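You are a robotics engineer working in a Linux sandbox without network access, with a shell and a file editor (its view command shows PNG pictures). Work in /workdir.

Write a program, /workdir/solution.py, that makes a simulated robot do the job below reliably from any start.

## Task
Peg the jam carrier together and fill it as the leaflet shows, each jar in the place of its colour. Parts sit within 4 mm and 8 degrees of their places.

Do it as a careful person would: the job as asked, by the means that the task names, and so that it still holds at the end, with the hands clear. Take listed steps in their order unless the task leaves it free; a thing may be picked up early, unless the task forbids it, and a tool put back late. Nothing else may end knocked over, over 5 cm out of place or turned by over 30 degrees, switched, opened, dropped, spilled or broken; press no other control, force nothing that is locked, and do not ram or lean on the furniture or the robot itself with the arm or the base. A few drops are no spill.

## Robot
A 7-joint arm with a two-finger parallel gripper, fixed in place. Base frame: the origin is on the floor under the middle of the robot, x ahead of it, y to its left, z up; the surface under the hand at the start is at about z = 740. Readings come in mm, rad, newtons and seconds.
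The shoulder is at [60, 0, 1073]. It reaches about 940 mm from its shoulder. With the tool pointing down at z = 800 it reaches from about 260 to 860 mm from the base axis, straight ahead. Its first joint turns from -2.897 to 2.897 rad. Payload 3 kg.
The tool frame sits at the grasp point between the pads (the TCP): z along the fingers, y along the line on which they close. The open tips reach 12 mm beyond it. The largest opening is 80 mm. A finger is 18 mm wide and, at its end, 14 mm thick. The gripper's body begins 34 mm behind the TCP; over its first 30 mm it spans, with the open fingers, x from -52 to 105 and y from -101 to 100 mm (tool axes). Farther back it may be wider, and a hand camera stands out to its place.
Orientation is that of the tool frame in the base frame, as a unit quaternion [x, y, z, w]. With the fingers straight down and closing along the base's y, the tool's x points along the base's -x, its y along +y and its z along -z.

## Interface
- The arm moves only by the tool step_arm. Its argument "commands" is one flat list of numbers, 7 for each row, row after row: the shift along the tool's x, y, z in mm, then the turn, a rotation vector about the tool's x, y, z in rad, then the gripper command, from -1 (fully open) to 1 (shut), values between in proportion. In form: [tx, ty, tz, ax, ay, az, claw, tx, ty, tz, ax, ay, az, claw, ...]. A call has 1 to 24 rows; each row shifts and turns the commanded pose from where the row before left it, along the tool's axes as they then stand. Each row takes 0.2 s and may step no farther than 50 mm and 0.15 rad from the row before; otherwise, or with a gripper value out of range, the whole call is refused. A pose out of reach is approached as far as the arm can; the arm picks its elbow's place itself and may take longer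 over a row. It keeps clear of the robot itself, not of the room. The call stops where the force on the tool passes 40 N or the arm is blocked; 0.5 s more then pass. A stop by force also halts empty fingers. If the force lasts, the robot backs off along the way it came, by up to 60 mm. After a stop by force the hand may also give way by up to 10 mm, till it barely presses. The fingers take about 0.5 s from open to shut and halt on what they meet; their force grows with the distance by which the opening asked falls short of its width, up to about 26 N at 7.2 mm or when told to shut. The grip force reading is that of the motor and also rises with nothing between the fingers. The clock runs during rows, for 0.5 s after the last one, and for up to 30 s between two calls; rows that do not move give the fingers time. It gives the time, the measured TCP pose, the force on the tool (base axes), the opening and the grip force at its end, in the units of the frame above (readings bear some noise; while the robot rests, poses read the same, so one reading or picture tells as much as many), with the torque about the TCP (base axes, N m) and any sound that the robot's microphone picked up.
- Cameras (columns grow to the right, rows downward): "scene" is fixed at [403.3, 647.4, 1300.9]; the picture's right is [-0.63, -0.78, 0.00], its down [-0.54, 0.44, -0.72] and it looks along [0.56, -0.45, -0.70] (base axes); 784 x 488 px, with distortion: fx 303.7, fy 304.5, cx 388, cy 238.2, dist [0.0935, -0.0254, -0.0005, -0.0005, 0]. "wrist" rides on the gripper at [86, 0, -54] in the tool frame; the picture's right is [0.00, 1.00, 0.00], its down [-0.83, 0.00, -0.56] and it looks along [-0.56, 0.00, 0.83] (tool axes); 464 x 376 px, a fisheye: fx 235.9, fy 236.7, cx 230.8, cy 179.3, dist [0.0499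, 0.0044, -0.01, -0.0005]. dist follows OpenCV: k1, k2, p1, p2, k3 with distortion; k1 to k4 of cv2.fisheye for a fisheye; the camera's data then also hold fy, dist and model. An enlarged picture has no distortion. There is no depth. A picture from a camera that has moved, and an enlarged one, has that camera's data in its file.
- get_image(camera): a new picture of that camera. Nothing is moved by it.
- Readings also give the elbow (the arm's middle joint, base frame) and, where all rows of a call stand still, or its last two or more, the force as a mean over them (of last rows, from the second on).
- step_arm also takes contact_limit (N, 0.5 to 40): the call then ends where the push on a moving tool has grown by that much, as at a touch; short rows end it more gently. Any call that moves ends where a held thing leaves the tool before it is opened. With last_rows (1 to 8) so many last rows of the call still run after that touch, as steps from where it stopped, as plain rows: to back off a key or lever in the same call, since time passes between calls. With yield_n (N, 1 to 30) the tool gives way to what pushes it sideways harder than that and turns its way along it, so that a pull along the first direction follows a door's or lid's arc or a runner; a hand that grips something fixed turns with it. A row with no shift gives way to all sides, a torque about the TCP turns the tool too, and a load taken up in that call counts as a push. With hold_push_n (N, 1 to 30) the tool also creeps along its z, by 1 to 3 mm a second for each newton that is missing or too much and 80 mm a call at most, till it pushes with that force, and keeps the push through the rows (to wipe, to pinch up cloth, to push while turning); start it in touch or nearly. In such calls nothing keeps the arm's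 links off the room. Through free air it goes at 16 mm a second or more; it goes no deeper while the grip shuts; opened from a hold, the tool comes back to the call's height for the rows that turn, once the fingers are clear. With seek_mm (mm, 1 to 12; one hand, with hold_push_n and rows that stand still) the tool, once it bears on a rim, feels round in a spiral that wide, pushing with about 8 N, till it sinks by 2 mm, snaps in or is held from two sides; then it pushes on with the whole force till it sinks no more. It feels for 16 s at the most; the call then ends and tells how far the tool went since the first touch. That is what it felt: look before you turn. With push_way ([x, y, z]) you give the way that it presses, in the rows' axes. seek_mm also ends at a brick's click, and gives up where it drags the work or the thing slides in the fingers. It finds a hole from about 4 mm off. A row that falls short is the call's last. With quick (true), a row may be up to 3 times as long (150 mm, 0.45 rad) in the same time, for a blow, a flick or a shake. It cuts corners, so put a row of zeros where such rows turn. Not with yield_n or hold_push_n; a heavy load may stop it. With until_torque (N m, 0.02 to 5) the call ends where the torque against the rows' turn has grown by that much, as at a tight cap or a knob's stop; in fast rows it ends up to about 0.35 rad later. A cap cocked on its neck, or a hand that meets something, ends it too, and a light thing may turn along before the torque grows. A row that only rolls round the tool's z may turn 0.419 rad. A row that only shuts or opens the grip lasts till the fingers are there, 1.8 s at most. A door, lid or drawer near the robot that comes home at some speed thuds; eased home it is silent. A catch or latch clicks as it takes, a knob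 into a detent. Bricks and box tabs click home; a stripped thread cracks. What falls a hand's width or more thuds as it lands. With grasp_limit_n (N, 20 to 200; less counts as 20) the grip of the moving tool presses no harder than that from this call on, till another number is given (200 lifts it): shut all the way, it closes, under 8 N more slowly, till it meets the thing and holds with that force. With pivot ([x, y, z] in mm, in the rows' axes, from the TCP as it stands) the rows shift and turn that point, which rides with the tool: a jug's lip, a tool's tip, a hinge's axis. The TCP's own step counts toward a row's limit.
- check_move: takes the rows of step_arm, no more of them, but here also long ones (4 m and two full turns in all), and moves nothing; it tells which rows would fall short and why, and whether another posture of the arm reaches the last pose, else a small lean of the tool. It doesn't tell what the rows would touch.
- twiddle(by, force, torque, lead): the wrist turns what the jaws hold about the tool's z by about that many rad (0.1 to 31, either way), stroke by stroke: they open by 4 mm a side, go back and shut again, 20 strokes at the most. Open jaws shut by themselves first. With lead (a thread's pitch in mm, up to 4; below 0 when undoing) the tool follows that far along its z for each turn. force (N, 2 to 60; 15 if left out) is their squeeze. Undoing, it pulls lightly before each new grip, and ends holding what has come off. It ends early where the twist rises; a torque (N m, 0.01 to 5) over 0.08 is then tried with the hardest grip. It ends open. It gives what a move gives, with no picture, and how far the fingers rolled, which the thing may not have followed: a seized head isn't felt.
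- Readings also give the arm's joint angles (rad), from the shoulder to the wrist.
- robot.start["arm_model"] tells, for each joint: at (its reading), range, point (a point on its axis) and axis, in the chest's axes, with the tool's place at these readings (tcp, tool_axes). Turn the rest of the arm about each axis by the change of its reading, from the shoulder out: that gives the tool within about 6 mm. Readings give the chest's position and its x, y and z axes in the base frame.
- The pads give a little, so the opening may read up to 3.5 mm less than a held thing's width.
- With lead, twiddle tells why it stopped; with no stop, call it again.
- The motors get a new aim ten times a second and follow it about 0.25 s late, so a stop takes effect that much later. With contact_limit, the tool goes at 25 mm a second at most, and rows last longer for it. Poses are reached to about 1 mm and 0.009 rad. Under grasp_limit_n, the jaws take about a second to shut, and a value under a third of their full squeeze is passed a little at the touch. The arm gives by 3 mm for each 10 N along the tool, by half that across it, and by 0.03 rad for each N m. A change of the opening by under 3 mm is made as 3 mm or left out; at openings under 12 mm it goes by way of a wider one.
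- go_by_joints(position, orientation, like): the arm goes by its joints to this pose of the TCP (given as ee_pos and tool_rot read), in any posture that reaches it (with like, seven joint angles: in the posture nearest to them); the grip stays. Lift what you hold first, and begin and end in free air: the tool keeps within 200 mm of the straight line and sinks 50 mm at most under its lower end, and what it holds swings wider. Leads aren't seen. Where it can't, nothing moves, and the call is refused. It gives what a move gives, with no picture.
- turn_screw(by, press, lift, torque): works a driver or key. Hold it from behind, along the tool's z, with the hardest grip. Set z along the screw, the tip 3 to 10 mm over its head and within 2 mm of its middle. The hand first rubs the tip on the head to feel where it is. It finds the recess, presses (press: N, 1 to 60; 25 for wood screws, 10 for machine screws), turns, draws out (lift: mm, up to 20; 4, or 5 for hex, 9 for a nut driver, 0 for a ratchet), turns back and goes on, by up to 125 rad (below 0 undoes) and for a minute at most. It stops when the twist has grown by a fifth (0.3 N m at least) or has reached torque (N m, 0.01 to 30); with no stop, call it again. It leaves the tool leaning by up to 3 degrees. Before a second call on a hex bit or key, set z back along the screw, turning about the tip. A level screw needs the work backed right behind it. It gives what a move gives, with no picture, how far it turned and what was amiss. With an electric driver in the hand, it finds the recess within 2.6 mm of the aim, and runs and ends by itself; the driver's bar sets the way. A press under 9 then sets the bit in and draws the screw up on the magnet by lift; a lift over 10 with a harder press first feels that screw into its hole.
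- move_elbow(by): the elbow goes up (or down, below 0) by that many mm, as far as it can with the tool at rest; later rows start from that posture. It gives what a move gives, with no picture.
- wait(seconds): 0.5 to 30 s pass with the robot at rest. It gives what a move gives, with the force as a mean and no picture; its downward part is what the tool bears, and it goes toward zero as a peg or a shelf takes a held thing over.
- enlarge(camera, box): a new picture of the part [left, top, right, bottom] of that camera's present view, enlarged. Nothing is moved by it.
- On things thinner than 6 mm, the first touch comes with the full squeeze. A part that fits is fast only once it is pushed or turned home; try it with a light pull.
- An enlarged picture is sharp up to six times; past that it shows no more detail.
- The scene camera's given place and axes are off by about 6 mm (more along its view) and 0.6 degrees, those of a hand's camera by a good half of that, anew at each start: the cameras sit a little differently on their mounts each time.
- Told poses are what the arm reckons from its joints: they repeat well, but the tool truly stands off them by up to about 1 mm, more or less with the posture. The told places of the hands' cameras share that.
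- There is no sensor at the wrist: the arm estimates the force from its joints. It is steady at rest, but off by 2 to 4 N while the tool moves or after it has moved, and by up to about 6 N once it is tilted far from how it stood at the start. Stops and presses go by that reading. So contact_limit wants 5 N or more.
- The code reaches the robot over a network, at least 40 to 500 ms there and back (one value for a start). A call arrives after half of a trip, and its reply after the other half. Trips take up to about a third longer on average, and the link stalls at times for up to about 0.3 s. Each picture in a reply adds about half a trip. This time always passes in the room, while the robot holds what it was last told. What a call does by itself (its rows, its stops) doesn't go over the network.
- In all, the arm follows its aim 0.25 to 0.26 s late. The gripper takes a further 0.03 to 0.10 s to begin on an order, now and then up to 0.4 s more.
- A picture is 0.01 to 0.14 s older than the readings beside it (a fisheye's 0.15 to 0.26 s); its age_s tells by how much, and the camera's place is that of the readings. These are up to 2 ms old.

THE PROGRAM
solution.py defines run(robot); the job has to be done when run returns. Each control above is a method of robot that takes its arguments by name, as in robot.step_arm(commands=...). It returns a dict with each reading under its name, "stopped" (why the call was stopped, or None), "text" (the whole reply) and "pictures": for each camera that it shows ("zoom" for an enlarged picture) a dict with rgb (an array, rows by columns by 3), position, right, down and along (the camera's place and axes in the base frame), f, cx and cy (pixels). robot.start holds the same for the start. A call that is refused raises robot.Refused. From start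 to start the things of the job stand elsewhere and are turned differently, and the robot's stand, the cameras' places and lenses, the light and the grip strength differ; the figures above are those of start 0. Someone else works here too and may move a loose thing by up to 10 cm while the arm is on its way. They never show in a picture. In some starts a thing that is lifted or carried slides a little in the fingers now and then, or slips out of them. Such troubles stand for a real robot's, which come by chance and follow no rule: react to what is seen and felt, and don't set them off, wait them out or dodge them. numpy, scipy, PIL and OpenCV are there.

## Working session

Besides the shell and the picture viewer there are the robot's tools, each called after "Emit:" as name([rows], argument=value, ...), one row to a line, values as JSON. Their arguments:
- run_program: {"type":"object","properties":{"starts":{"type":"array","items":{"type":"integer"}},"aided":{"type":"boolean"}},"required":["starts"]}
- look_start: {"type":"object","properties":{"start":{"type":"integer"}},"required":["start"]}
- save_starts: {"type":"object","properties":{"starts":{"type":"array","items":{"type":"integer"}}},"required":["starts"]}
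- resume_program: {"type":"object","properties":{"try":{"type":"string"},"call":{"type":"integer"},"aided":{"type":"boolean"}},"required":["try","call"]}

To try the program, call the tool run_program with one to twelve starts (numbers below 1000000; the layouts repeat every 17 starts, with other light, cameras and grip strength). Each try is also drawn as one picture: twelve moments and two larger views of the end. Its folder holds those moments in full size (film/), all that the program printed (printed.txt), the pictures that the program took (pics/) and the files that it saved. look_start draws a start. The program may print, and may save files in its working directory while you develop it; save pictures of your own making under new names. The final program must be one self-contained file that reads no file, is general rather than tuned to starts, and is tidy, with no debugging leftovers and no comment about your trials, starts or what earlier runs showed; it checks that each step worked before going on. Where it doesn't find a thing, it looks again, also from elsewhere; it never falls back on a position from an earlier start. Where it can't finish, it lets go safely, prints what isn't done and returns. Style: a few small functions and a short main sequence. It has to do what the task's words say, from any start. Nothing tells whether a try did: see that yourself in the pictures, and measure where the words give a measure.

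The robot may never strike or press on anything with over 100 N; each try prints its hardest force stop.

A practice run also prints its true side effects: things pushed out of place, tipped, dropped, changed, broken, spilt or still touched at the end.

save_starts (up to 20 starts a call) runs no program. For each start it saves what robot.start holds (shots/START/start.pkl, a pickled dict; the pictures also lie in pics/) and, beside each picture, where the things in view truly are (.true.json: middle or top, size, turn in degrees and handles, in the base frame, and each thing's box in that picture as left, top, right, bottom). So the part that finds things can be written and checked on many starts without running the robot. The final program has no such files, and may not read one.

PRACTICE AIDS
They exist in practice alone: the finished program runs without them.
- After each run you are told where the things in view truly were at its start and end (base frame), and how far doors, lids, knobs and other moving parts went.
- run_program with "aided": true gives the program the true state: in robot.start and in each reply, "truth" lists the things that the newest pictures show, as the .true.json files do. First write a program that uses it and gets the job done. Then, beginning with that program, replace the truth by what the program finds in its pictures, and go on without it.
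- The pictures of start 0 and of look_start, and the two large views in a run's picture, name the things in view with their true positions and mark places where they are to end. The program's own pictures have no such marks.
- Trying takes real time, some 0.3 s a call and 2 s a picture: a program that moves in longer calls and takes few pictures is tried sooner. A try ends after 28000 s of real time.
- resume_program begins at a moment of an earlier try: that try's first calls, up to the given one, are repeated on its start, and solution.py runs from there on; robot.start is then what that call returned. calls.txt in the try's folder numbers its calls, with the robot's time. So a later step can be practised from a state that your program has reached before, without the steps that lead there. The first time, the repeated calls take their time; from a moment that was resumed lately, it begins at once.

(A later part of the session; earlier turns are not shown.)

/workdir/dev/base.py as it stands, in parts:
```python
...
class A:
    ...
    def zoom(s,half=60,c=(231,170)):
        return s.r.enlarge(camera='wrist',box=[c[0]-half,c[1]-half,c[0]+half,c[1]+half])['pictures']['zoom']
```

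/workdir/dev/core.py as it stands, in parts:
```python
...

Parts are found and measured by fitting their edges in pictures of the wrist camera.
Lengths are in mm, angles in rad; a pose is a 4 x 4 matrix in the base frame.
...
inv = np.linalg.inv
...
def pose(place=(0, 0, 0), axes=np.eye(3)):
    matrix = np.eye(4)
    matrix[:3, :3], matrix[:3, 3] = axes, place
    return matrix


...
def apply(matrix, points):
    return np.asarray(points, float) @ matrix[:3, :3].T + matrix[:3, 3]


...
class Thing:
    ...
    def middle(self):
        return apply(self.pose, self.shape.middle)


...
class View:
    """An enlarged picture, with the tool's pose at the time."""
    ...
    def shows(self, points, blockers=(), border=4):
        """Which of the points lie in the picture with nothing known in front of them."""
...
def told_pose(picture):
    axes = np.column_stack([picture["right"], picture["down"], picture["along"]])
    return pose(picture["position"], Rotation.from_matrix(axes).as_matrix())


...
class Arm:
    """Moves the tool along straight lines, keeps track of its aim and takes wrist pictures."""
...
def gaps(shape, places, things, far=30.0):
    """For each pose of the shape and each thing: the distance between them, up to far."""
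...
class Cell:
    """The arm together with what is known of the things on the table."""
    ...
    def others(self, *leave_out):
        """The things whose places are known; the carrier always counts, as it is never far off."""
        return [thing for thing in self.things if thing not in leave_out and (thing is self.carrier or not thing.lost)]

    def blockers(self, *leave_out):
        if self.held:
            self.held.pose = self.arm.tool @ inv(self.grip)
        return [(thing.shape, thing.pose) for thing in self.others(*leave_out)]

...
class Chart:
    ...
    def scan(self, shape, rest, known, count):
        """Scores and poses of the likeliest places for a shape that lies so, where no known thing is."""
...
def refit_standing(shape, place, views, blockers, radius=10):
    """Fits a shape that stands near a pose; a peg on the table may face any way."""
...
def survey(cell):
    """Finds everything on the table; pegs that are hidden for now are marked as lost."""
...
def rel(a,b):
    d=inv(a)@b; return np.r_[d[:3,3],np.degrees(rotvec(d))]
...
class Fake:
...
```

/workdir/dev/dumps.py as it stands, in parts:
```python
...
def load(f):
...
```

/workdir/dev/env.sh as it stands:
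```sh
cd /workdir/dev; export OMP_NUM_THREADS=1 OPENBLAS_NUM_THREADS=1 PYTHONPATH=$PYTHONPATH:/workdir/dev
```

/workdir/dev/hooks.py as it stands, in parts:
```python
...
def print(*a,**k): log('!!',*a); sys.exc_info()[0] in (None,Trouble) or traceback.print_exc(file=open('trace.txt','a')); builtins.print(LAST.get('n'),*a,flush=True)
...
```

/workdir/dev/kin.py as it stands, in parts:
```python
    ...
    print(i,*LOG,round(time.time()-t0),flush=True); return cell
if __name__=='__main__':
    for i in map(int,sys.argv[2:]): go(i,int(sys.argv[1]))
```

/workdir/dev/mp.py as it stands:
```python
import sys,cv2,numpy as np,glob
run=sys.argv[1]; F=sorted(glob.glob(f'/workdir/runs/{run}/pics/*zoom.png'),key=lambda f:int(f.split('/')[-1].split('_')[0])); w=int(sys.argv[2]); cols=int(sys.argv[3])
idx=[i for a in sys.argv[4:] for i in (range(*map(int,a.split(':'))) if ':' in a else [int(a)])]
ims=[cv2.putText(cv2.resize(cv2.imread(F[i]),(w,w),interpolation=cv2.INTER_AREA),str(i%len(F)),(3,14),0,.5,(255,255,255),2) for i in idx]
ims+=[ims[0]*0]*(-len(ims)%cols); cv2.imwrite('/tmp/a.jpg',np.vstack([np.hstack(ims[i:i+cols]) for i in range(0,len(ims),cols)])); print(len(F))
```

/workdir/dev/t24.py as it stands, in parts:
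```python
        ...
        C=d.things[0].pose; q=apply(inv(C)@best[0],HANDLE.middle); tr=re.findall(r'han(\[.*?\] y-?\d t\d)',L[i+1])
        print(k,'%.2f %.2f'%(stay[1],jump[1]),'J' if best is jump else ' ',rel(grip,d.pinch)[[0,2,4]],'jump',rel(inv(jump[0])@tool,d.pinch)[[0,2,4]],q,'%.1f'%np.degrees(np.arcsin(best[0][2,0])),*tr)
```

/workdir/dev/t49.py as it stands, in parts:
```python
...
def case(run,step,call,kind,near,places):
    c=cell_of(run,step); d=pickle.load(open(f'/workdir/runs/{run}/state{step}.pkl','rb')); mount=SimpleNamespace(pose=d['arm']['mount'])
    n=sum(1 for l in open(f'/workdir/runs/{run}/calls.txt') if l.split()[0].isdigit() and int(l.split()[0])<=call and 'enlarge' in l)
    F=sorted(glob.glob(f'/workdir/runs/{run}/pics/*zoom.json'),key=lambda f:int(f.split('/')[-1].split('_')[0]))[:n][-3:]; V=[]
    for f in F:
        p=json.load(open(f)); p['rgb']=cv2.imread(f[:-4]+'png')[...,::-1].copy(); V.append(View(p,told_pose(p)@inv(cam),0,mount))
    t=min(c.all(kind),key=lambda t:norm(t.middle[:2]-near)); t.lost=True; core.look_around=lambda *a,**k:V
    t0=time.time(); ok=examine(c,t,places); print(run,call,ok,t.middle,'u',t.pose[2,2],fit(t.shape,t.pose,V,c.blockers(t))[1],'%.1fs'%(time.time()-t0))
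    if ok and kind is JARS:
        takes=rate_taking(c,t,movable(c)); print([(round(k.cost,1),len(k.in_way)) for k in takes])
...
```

Emit:
run_program(starts=[58,63,65], aided=true)

```text
start 58: the program ran to its end; ended at 1186 s after 861 calls; force stops 0; side effects: none; picture: runs/044_start58/film.png
truly, at the start (base frame, mm): carrier trough middle [443.0, 377.0, 770.0], turned -44.0 degrees; end board middle [130.0, 624.0, 826.0], turned -47.0 degrees; short divider middle [189.0, 561.0, 763.0], turned -47.0 degrees; end board middle [159.0, 593.0, 826.0], turned -47.0 degrees; short divider middle [217.0, 532.0, 763.0], turned -47.0 degrees; long divider middle [244.0, 503.0, 763.0], turned 43.0 degrees; handle bar middle [536.0, 449.0, 746.0], turned -45.0 degrees; peg middle [245.0, 751.0, 766.0], turned 25.0 degrees; peg middle [100.0, 681.0, 766.0], turned -112.0 degrees; peg middle [442.0, 607.0, 766.0], turned -65.0 degrees; peg middle [534.0, 573.0, 766.0], turned -88.0 degrees; peg middle [550.0, 499.0, 766.0], turned -148.0 degrees; peg middle [383.0, 830.0, 766.0], turned -145.0 degrees; strawberry jam jar middle [766.0, 326.0, 773.0], turned 169.0 degrees; strawberry jam jar middle [674.0, -44.0, 773.0], turned -119.0 degrees; peach jam jar middle [724.0, 101.0, 773.0], turned 56.0 degrees
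truly, at the end (base frame, mm): carrier trough middle [441.0, 376.0, 770.0], turned -45.0 degrees; end board middle [518.0, 298.0, 821.0], turned 135.0 degrees; short divider middle [466.0, 351.0, 782.0], turned -44.0 degrees; end board middle [363.0, 451.0, 821.0], turned -45.0 degrees; short divider middle [416.0, 400.0, 782.0], turned 135.0 degrees; long divider middle [441.0, 376.0, 782.0], turned -45.0 degrees; handle bar middle [441.0, 374.0, 877.0], turned -44.0 degrees; peg middle [322.0, 430.0, 769.0], turned -45.0 degrees; peg middle [528.0, 289.0, 889.0], turned -44.0 degrees; peg middle [385.0, 494.0, 769.0], turned -45.0 degrees; peg middle [497.0, 257.0, 769.0], turned 135.0 degrees; peg middle [353.0, 461.0, 889.0], turned 135.0 degrees; strawberry jam jar middle [366.0, 400.0, 797.0], turned -79.0 degrees; strawberry jam jar middle [415.0, 450.0, 797.0], turned -92.0 degrees; peach jam jar middle [466.0, 401.0, 797.0], turned 108.0 degrees; peach jam jar middle [417.0, 351.0, 797.0], turned 23.0 degrees
18 The carrier is pegged together and filled.
18 END real 1431 calls 861

start 63: the program ran to its end; ended at 128 s after 74 calls; force stops 0; side effects: none; picture: runs/044_start63/film.png
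truly, at the start (base frame, mm): carrier trough middle [343.0, 377.0, 770.0], turned -43.0 degrees; end board middle [14.0, 671.0, 826.0], turned -47.0 degrees; short divider middle [72.0, 608.0, 763.0], turned -47.0 degrees; end board middle [42.0, 640.0, 826.0], turned -47.0 degrees; short divider middle [99.0, 578.0, 763.0], turned -47.0 degrees; long divider middle [126.0, 549.0, 763.0], turned 43.0 degrees; handle bar middle [232.0, 279.0, 746.0], turned -54.0 degrees; peg middle [217.0, 849.0, 766.0], turned -35.0 degrees; peg middle [175.0, 792.0, 766.0], turned 68.0 degrees; peg middle [429.0, 574.0, 766.0], turned 114.0 degrees; peg middle [45.0, 795.0, 766.0], turned 84.0 degrees; peg middle [9.0, 737.0, 766.0], turned 140.0 degrees; peg middle [363.0, 612.0, 766.0], turned 112.0 degrees; strawberry jam jar middle [591.0, 376.0, 773.0], turned 169.0 degrees; strawberry jam jar middle [444.0, 106.0, 773.0], turned -78.0 degrees; peach jam jar middle [676.0, 68.0, 773.0], turned 120.0 degrees
truly, at the end (base frame, mm): carrier trough middle [343.0, 377.0, 770.0], turned -43.0 degrees; end board middle [14.0, 671.0, 826.0], turned -47.0 degrees; short divider middle [72.0, 608.0, 763.0], turned -47.0 degrees; end board middle [42.0, 640.0, 826.0], turned -47.0 degrees; short divider middle [99.0, 578.0, 763.0], turned -47.0 degrees; long divider middle [126.0, 549.0, 763.0], turned 43.0 degrees; handle bar middle [232.0, 279.0, 746.0], turned -54.0 degrees; peg middle [217.0, 849.0, 766.0], turned -35.0 degrees; peg middle [175.0, 792.0, 766.0], turned 68.0 degrees; peg middle [429.0, 574.0, 766.0], turned 114.0 degrees; peg middle [45.0, 795.0, 766.0], turned 84.0 degrees; peg middle [9.0, 737.0, 766.0], turned 140.0 degrees; peg middle [363.0, 612.0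, 766.0], turned 112.0 degrees; strawberry jam jar middle [591.0, 376.0, 773.0], turned 169.0 degrees; strawberry jam jar middle [444.0, 106.0, 773.0], turned -78.0 degrees; peach jam jar middle [676.0, 68.0, 773.0], turned 120.0 degrees
None I cannot find all the jars and the handle. Not done: end board, end board, peg, peg, peg, peg, short divider, short divider, long divider, red jar, red jar, purple jar, purple jar, orange jar, orange jar, handle, peg, peg.
None END real 159 calls 74

start 65: the program ran to its end; ended at 1451 s after 930 calls; force stops 0; side effects: none; picture: runs/044_start65/film.png
truly, at the start (base frame, mm): carrier trough middle [485.0, 283.0, 770.0], turned -45.0 degrees; end board middle [182.0, 545.0, 826.0], turned -49.0 degrees; short divider middle [239.0, 480.0, 763.0], turned -49.0 degrees; end board middle [210.0, 513.0, 826.0], turned -49.0 degrees; short divider middle [265.0, 450.0, 763.0], turned -49.0 degrees; long divider middle [291.0, 420.0, 763.0], turned 41.0 degrees; handle bar middle [424.0, 176.0, 746.0], turned -47.0 degrees; peg middle [484.0, 661.0, 766.0], turned -62.0 degrees; peg middle [420.0, 692.0, 766.0], turned 11.0 degrees; peg middle [554.0, 498.0, 766.0], turned 121.0 degrees; peg middle [291.0, 287.0, 766.0], turned 138.0 degrees; peg middle [244.0, 674.0, 766.0], turned 38.0 degrees; peg middle [313.0, 667.0, 766.0], turned 58.0 degrees; strawberry jam jar middle [569.0, 39.0, 773.0], turned 21.0 degrees; strawberry jam jar middle [729.0, 289.0, 773.0], turned 112.0 degrees; peach jam jar middle [691.0, 140.0, 773.0], turned -165.0 degrees
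truly, at the end (base frame, mm): carrier trough middle [448.0, 319.0, 770.0], turned -44.0 degrees; end board middle [527.0, 244.0, 821.0], turned 136.0 degrees; short divider middle [473.0, 295.0, 782.0], turned -44.0 degrees; end board middle [370.0, 394.0, 821.0], turned -44.0 degrees; short divider middle [422.0, 343.0, 782.0], turned 136.0 degrees; long divider middle [448.0, 319.0, 782.0], turned -44.0 degrees; handle bar middle [448.0, 319.0, 877.0], turned -44.0 degrees; peg middle [390.0, 436.0, 769.0], turned 136.0 degrees; peg middle [537.0, 235.0, 889.0], turned -44.0 degrees; peg middle [568.0, 267.0, 769.0], turned 136.0 degrees; peg middle [506.0, 201.0, 769.0], turned -44.0 degrees; peg middle [360.0, 404.0, 889.0], turned 136.0 degrees; peg middle [328.0, 371.0, 769.0], turned 136.0 degrees; strawberry jam jar middle [370.0, 341.0, 797.0], turned -29.0 degrees; strawberry jam jar middle [422.0, 393.0, 797.0], turned 154.0 degrees; peach jam jar middle [473.0, 345.0, 797.0], turned -31.0 degrees
7 the arm stopped: stopped in row 4: the held thing left the tool; the commanded pose is now the measured one; trying again
16 the carrier gives way to the handle; trying again
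18 The carrier is pegged together and filled.
18 END real 1814 calls 930
```

```bash
cd /workdir/dev; . ./env.sh; cp clean.py ../solution.py; cat ../runs/044_start63/log.txt | head; awk '/== STEP 16/,/== STEP 17/' ../runs/044_start65/log.txt | cut -c1-200 | sed 's/the force on the tool changed by as much as was asked; the commanded pos//' | head -70; python3 mp.py 044_start63 260 6 0:24
```

```text
!! I cannot find all the jars and the handle. Not done: end board, end board, peg, peg, peg, peg, short divider, short divider, long divider, red jar, red jar, purple jar, purple jar, orange jar, orange jar, handle, peg, peg.
!! END real 159 calls 74
== STEP 16 handle call 676 real 1248 clock 1058
  look handle  [-0.3 -0.5 -0.0 -0.0 0.0 -0.4] 0.75 #135
PICK handle  grip 0 cost 0.7 at [424.9 177.0] call 680
  hover 0.79 [-0.8 -0.3 0.1] #136 
  width 21.4
   hand [-1.3 -0.2 -0.5 0.0 0.0 0.0] 0.82 car [0.6 0.9 0.2] 0.68 at [270.1 -0.9 45.1 0.1 -0.2 -0.5] F [-0.6 -1.1 -0.9] #137
       TRUE car [-0.5 -2.1 -0.1] t0 end[108.9 -0.3 81.0] y0 t0 end[-107.5 0.3 81.0] y0 t0
   hand [-1.1 -0.3 -0.3 0.0 0.0 0.1] 0.80 car [0.1 -0.6 0.7] 0.70 at [265.0 -1.8 0.3 0.3 0.1 -0.7] F [0.5 -0.4 0.5] #138
       TRUE car [-0.6 -1.5 -0.8] t0 end[108.9 -1.5 81.0] y0 t0 end[-107.5 1.5 81.0] y0 t0
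   hand [-1.1 -0.4 -0.4 0.0 0.1 0.1] 0.84 car [1.4 0.5 -1.0] 0.68 at [263.4 4.5 -0.3 -0.3 0.1 0.7] F [0.6 0.2 -1.1] #139
       TRUE car [-2.0 -2.1 0.2] t0 end[108.9 0.3 81.0] y0 t0 end[-107.5 -0.3 81.0] y0 t0
   hand [-1.2 -0.5 -0.4 0.0 0.1 0.1] 0.81 car [-0.4 0.6 -0.2] 0.67 at [266.3 -0.3 -0.1 0.2 -0.0 0.5] F [-1.3 1.2 -0.6] #140
       TRUE car [-1.5 -2.7 0.4] t0 end[108.9 0.8 81.0] y0 t0 end[-107.5 -0.8 81.0] y0 t0
   hand [-1.2 -0.5 -0.4 0.0 0.1 0.2] 0.74 car [-2.9 -1.4 1.2] 0.76 at [254.0 -5.0 1.3 -0.1 -0.2 -1.3] F [5.1 -4.1 -0.9] #141
       TRUE car [-0.8 -2.0 -0.8] t0 end[106.8 -0.8 81.0] y0 t3 end[-108.2 2.2 81.0] y0 t0
   hand [-1.2 -0.4 -0.4 0.0 0.1 0.2] 0.81 car [-5.5 1.2 -0.2] 0.77 at [253.6 0.4 0.4 0.0 0.1 0.1] F [2.4 -5.0 0.0] #142
       TRUE car [-0.9 -1.7 0.5] t0 end[106.8 1.1 81.0] y0 t3 end[-108.2 0.3 81.0] y0 t0
   hand [-1.1 -0.5 -0.4 0.0 0.1 0.3] 0.79 car [-6.5 0.3 -0.1] 0.73 at [253.0 -0.0 -0.7 0.1 0.3 0.2] F [1.1 -2.2 2.7] #143
       TRUE car [-1.5 -2.0 0.6] t0 end[106.8 1.4 81.0] y0 t3 end[-108.2 0.1 81.0] y0 t0
   hand [-1.1 -0.7 -0.4 0.0 0.1 0.3] 0.81 car [-2.6 -0.4 -0.1] 0.75 at [253.0 0.9 2.0 -0.2 1.1 -0.1] F [2.4 -3.9 -0.2] #144
       TRUE car [-1.7 -1.5 0.7] t0 end[106.8 0.2 81.0] y0 t3 end[-108.2 -0.2 81.0] y0 t0
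   hand [-1.1 -0.6 -0.4 0.0 0.1 0.3] 0.81 car [-5.8 -0.7 0.8] 0.80 at [253.7 -2.8 1.7 0.0 1.1 -0.8] F [4.7 -3.8 -0.5] #145
       TRUE car [-0.9 -1.5 -0.0] t0 end[107.5 -0.5 81.0] y0 t3 end[-108.2 1.3 81.0] y0 t0
  stop: stopped in row 4:  [-0.4 -0.3 0.2] call 727
   hand [-1.0 -0.6 -0.3 0.0 0.1 0.4] 0.78 car [-2.8 -0.6 0.3] 0.73 at [256.4 -2.3 -1.7 -0.0 -1.2 -0.1] F [-1.2 -0.7 0.7] #146
       TRUE car [-0.2 -1.6 -0.4] t0 end[106.8 -0.4 81.0] y0 t2 end[-108.2 1.9 81.0] y0 t0
   hand [-1.0 -0.6 -0.3 0.0 0.1 0.4] 0.79 car [-3.2 0.7 -0.6] 0.75 at [253.7 0.5 0.5 0.1 -0.1 1.5] F [3.4 -4.4 -1.7] #147
       TRUE car [-1.3 -2.3 0.3] t0 end[106.8 0.8 81.0] y0 t3 end[-108.2 0.7 81.0] y0 t0
   hand [-1.1 -0.6 -0.4 0.0 0.2 0.4] 0.80 car [-5.9 0.1 -0.2] 0.73 at [254.0 -0.3 0.4 -0.3 0.2 1.2] F [4.8 -3.2 -1.5] #148
       TRUE car [-1.0 -2.3 0.4] t0 end[106.8 1.1 81.0] y0 t3 end[-108.2 0.3 81.0] y0 t0
   hand [-1.1 -0.5 -0.4 0.0 0.2 0.4] 0.79 car [-4.7 -0.8 0.2] 0.72 at [254.3 0.3 0.7 0.2 -0.1 -0.9] F [2.6 -4.1 0.4] #149
       TRUE car [-0.5 -1.5 0.2] t0 end[106.8 -0.8 81.0] y0 t3 end[-108.2 0.8 81.0] y0 t0
   hand [-1.1 -0.5 -0.4 0.0 0.2 0.5] 0.82 car [-2.6 0.5 -0.4] 0.81 at [253.6 1.0 2.5 -0.1 1.7 0.4] F [4.1 -3.6 -2.0] #150
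       TRUE car [-1.4 -2.7 0.6] t0 end[106.8 1.4 81.0] y0 t3 end[-108.2 0.0 81.0] y0 t0
   hand [-1.1 -0.6 -0.5 0.0 0.2 0.5] 0.80 car [-5.3 -0.2 0.6] 0.71 at [253.1 -3.1 2.4 0.3 2.0 -0.7] F [3.5 -4.0 -0.1] #151
       TRUE car [-1.8 -2.4 -0.0] t0 end[106.8 0.2 81.0] y0 t3 end[-108.2 1.2 81.0] y0 t0
   hand [-1.1 -0.5 -0.5 0.0 0.2 0.5] 0.77 car [-4.6 1.1 -0.0] 0.63 at [254.9 -0.7 -2.5 -0.0 -2.3 -0.3] F [3.4 -3.6 0.4] #152
       TRUE car [0.0 -2.1 -0.0] t0 end[107.5 0.9 81.0] y0 t2 end[-108.2 -0.2 81.0] y0 t0
!! the carrier gives way to the handle; trying again
  look handle  [-4.7 3.3 0.2 -0.0 0.0 -0.2] 0.20 #153
REFIND handle
  likely chg [656.2 153.5 6.0]u1.0 [679.1 132.9 6.0]u1.0 [642.5 134.8 11.0]u-0.0 #154
  examine 0.71 [656.6 154.1 746.0] u1.00 #155 3 call 773
  found [656.6 154.1 746.0] u1.00
PICK handle  grip 0 cost 0.7 at [656.6 154.1] call 776
  hover 0.88 [-0.8 0.2 -0.0] #156 
  width 21.4
   hand [-0.0 -0.3 -0.1 0.0 -0.0 -0.0] 0.91 car [0.7 -0.1 0.3] 0.67 at [271.1 -1.3 45.1 -0.1 -0.1 0.1] F [-0.4 -0.6 0.3] #157
       TRUE car [-0.7 -2.0 -0.3] t0 end[107.5 0.4 81.0] y0 t1 end[-108.2 0.3 81.0] y0 t0
   hand [-0.1 -0.4 -0.2 0.0 -0.0 -0.1] 0.91 car [1.1 -0.1 -0.1] 0.69 at [263.6 0.5 -0.2 0.1 0.2 0.3] F [0.0 1.1 -0.9] #158
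       TRUE car [-1.8 -1.9 -0.1] t0 end[107.5 0.7 81.0] y0 t1 end[-108.2 0.0 81.0] y0 t0
   hand [-0.0 -0.5 -0.1 0.0 -0.0 -0.1] 0.85 car [-0.6 -0.3 0.4] 0.72 at [265.2 -1.4 0.5 0.0 0.1 -0.6] F [-0.5 1.0 0.7] #159
       TRUE car [-1.2 -1.6 -0.6] t0 end[107.5 -0.1 81.0] y0 t1 end[-108.2 0.8 81.0] y0 t0
   hand [0.0 -0.4 -0.1 0.0 -0.0 -0.2] 0.87 car [-0.1 -0.5 0.5] 0.74 at [265.3 -1.6 -0.0 -0.0 -0.1 -0.5] F [-1.4 -0.5 0.5] #160
       TRUE car [-1.1 -1.1 -1.0] t0 end[107.5 -1.0 81.0] y-1 t1 end[-108.2 1.7 81.0] y-1 t0
   hand [-0.1 -0.3 -0.2 -0.0 -0.0 -0.2] 0.88 car [-0.3 0.3 -0.1] 0.75 at [248.2 0.5 -0.4 0.1 -0.1 0.0] F [0.3 0.1 -1.1] #161
       TRUE car [-0.8 -1.4 -0.9] t0 end[109.7 -0.1 81.0] y0 t0 end[-108.2 1.5 81.0] y0 t0
   hand [-0.1 -0.3 -0.4 -0.0 -0.0 -0.2] 0.76 car [-1.4 -0.0 -0.6] 0.67 at [141.0 1.5 0.2 -0.2 0.1 0.8] F [-1.8 0.5 -0.3] #162
       TRUE car [0.6 -1.4 -0.4] t0 end[107.5 0.3 81.0] y0 t2 end[-108.2 0.4 81.0] y0 t0 han[140.8 1.6 138.0] y0 t180
   hand [-0.1 -0.4 -0.3 -0.0 -0.1 -0.2] 0.79 car [-0.1 0.5 -0.1] 0.69 at [140.4 0.3 0.2 0.2 -0.1 -0.1] F [0.6 -1.1 -0.1] #163
       TRUE car [0.7 -1.9 -0.2] t0 end[109.7 1.2 81.0] y0 t0 end[-108.2 0.2 81.0] y0 t0 han[140.8 0.6 138.0] y0 t180
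   hand [-0.1 -0.2 -0.4 -0.0 -0.1 -0.2] 0.88 car [0.4 -0.4 -0.2] 0.71 at [48.3 -0.3 -0.5 -0.2 0.0 0.6] F [-0.2 -0.7 -1.9] #164
       TRUE car [0.4 -1.5 -0.0] t0 end[108.9 0.9 81.0] y0 t0 end[-108.2 -0.2 81.0] y0 t0 han[48.8 -0.2 138.0] y0 t180
   hand [0.0 -0.3 -0.3 -0.0 -0.1 -0.2] 0.82 car [0.1 -0.3 0.0] 0.72 at [48.2 0.0 0.2 -0.2 -0.1 0.0] F [0.5 -0.7 -2.4] #165
       TRUE car [0.3 -1.2 -0.1] t0 end[108.9 0.8 81.0] y0 t0 end[-108.2 -0.1 81.0] y0 t0 han[48.8 -0.2 138.0] y0 t180
   hand [0.2 -0.3 -0.2 -0.0 -0.1 -0.2] 0.90 car [-0.1 0.2 -0.0] 0.77 at [19.4 0.3 -0.1 0.4 0.0 0.1] F [-1.3 1.0 -0.3] #166
       TRUE car [0.4 -1.4 -0.0] t0 end[108.9 0.9 81.0] y0 t0 end[-108.2 -0.2 81.0] y0 t0 han[19.8 1.1 138.0] y0 t179
   hand [0.2 -0.4 -0.1 -0.0 -0.1 -0.2] 0.87 car [-0.2 -0.1 0.1] 0.78 at [0.4 0.2 0.6 -0.1 0.1 -0.2] F [0.2 -1.3 -1.5] #167
       TRUE car [0.6 -1.3 -0.1] t0 end[108.9 0.7 81.0] y0 t0 end[-112.4 0.1 81.0] y0 t3 han[0.7 0.7 138.0] y0 t180
    car [0.6 -0.2 0.1] 0.70 at  F [0.3 -0.9 -1.2] #168
24
```

View /tmp/a.jpg

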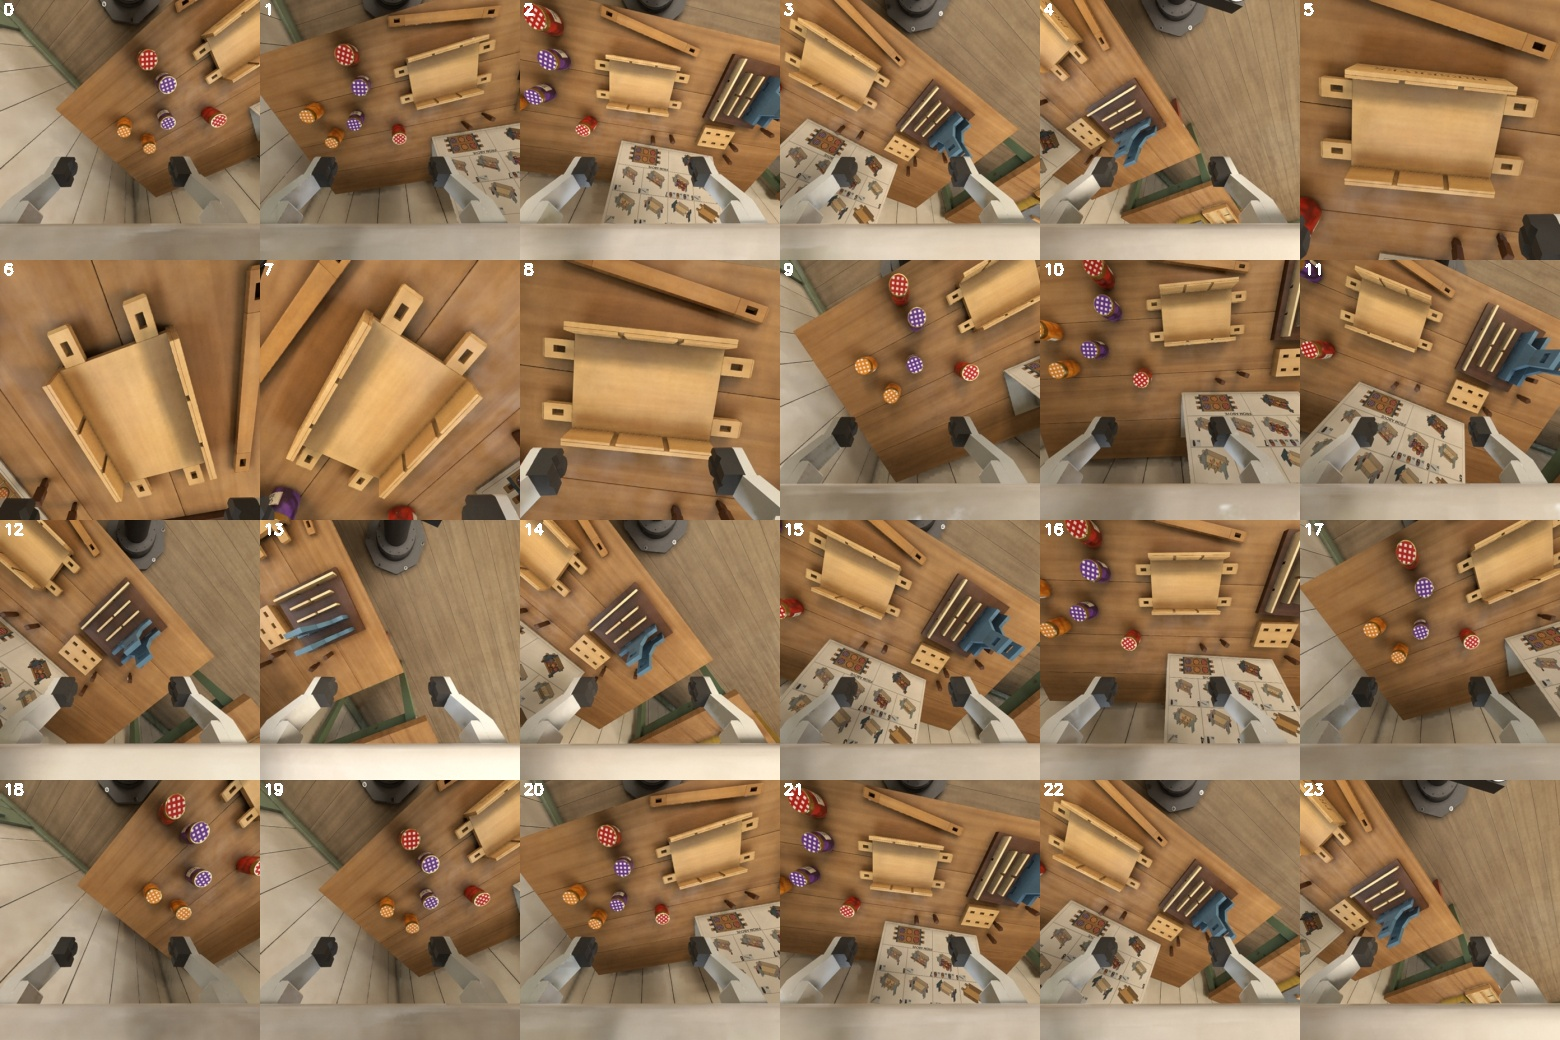

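```bash
cd /workdir/dev; . ./env.sh; cat > sv.py <<'E'
# replays the survey of any run from its pics
import core,glob,json
from core import *
np.set_printoptions(precision=1,suppress=True,linewidth=150)
def replay(run,verbose=True):
    i=int(run.split('start')[1]); F=sorted(glob.glob(f'/workdir/runs/{run}/pics/*zoom.json'),key=lambda f:int(f.split('/')[-1].split('_')[0]))
    R=Fake(i%17); p=json.load(open(f'/workdir/runs/{run}/pics/000_scene.json')); p['rgb']=cv2.imread(f'/workdir/runs/{run}/pics/000_scene.png')[...,::-1].copy()
    R.start['pictures']['scene'].update(p); cell=Cell(R); it=iter(F)
    def picture(self,*a):
        f=next(it); p=json.load(open(f)); p['rgb']=cv2.imread(f[:-4]+'png')[...,::-1].copy(); return View(p,told_pose(p)@inv(self.camera),80,self.mount)
    Arm.picture=picture; T,L=Cell.travel,Cell.look_at; Cell.travel=Cell.look_at=lambda *a,**k:None
    try: survey(cell)
    except (Trouble,StopIteration) as t: print('FAIL',repr(t))
    Cell.travel,Cell.look_at=T,L
    if verbose: print(run,cell.sweeps,[(t.kind.name[:3]+t.colour[:1]+'?'*t.lost,*map(int,t.middle[:2])) for t in cell.things[7:]],rel(pose(),cell.arm.mount.pose))
    return cell
if __name__=='__main__':
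    _D=core.detect
    def detect(cell,chart,kind,count,shape=None):
        r=_D(cell,chart,kind,count,shape)
        if len(r)<count:
            for merit,place in chart.scan(kind.shape,pose(),cell.others(),2*count+4):
                views=[v for v in chart.views if v.shows(apply(place,kind.shape.corners[::3])).any()]
                p,s=refit_standing(kind.shape,place,views,cell.blockers()); print('  ',kind.name,p[:2,3],'%.2f %.2f'%(merit,s),gaps(kind.shape,p[None],cell.others()).min())
        return r
    core.detect=detect
    for run in sys.argv[1:]: replay(run)
E
time python3 sv.py 044_start63 2>&1 | tail -40
```

```text
   handle [362.8 717.5] 0.50 0.33 -1.253452824128594e-05
   handle [415.7 662.3] 0.49 0.26 -9.76085538184145e-06
   handle [384.5 694.8] 0.45 0.22 -1.0897497717474044e-05
   handle [ 452.8 -200.5] 0.45 0.44 30.0
   peg [176.8 793.4] 0.83 0.78 12.027486195380456
   peg [363.5 609.7] 0.82 0.50 30.0
   peg [427.5 569.9] 0.82 0.55 30.0
   peg [ 46.5 798.1] 0.80 0.80 30.0
   peg [218.  848.1] 0.79 0.71 30.0
   peg [430.8 311.6] 0.74 0.30 -0.23461296731426184
   peg [375.5 253.2] 0.70 0.30 -0.7593496214400508
   peg [210.4 404. ] 0.64 0.22 1.575548917177203
   peg [264.9 757.4] 0.63 0.19 7.000000379855917
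   peg [272.5 462.5] 0.62 0.24 -1.600001728112531
   peg [471.5 148.2] 0.52 0.26 4.793794387055289
   peg [450.4  77.2] 0.50 0.33 -1.4028600886303568
   peg [252.6 439.4] 0.49 0.29 -1.6000026302074843
   peg [199.5 641.7] 0.48 0.21 -0.015561112751182549
   peg [302.8 182.9] 0.46 0.43 30.0
   peg [-84.7 503. ] 0.45 0.38 30.0
   handle [229.5 281.5] 0.75 0.42 30.0
   handle [452.6 620. ] 0.50 0.26 -6.009176207558576e-06
   handle [362.7 717.4] 0.49 0.29 -1.115610367826046e-05
   handle [285.6 202.4] 0.48 0.17 30.0
   handle [ 458.8 -196.9] 0.48 0.17 30.0
   handle [232.8 209.3] 0.45 0.16 30.0
   handle [235.1 284.7] 0.57 0.39 30.0
   handle [454.6 622. ] 0.50 0.30 -6.6597596344970585e-06
   handle [414.4 666.2] 0.49 0.23 -9.302812008650808e-06
   handle [204.2 316.3] 0.42 0.12 30.0
   handle [222.1 329.1] 0.42 0.07 20.87051712539654
   handle [ 502.3 -247.9] 0.41 0.20 30.0
   handle [228.5 280.8] 0.74 0.47 30.0
   handle [452.8 622.6] 0.52 0.25 -6.7191619403744745e-06
   handle [364.4 716.6] 0.48 0.30 -1.0016335796957903e-05
   handle [299.1 181.7] 0.46 0.13 30.0
   handle [281.2 159.8] 0.44 0.23 30.0
   handle [175.2 358.2] 0.44 0.20 5.216232755844743
FAIL Trouble('I cannot find all the jars and the handle')
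044_start63 4 [('lea', 478, 734), ('peg', 220, 712), ('jar', 739, 172), ('jar', 591, 377), ('jar', 673, 67), ('jar', 621, 211), ('jar', 440, 107), ('jar', 500, 176), ('peg', 176, 793), ('peg', 46, 798), ('peg', 218, 848), ('peg', 427, 569), ('peg', 363, 609), ('peg', 9, 737)] [ 6.4  0.6 -1.2  0.1 -0.1  0.3]
real	0m55.226s
user	0m52.893s
sys	0m2.881s
```

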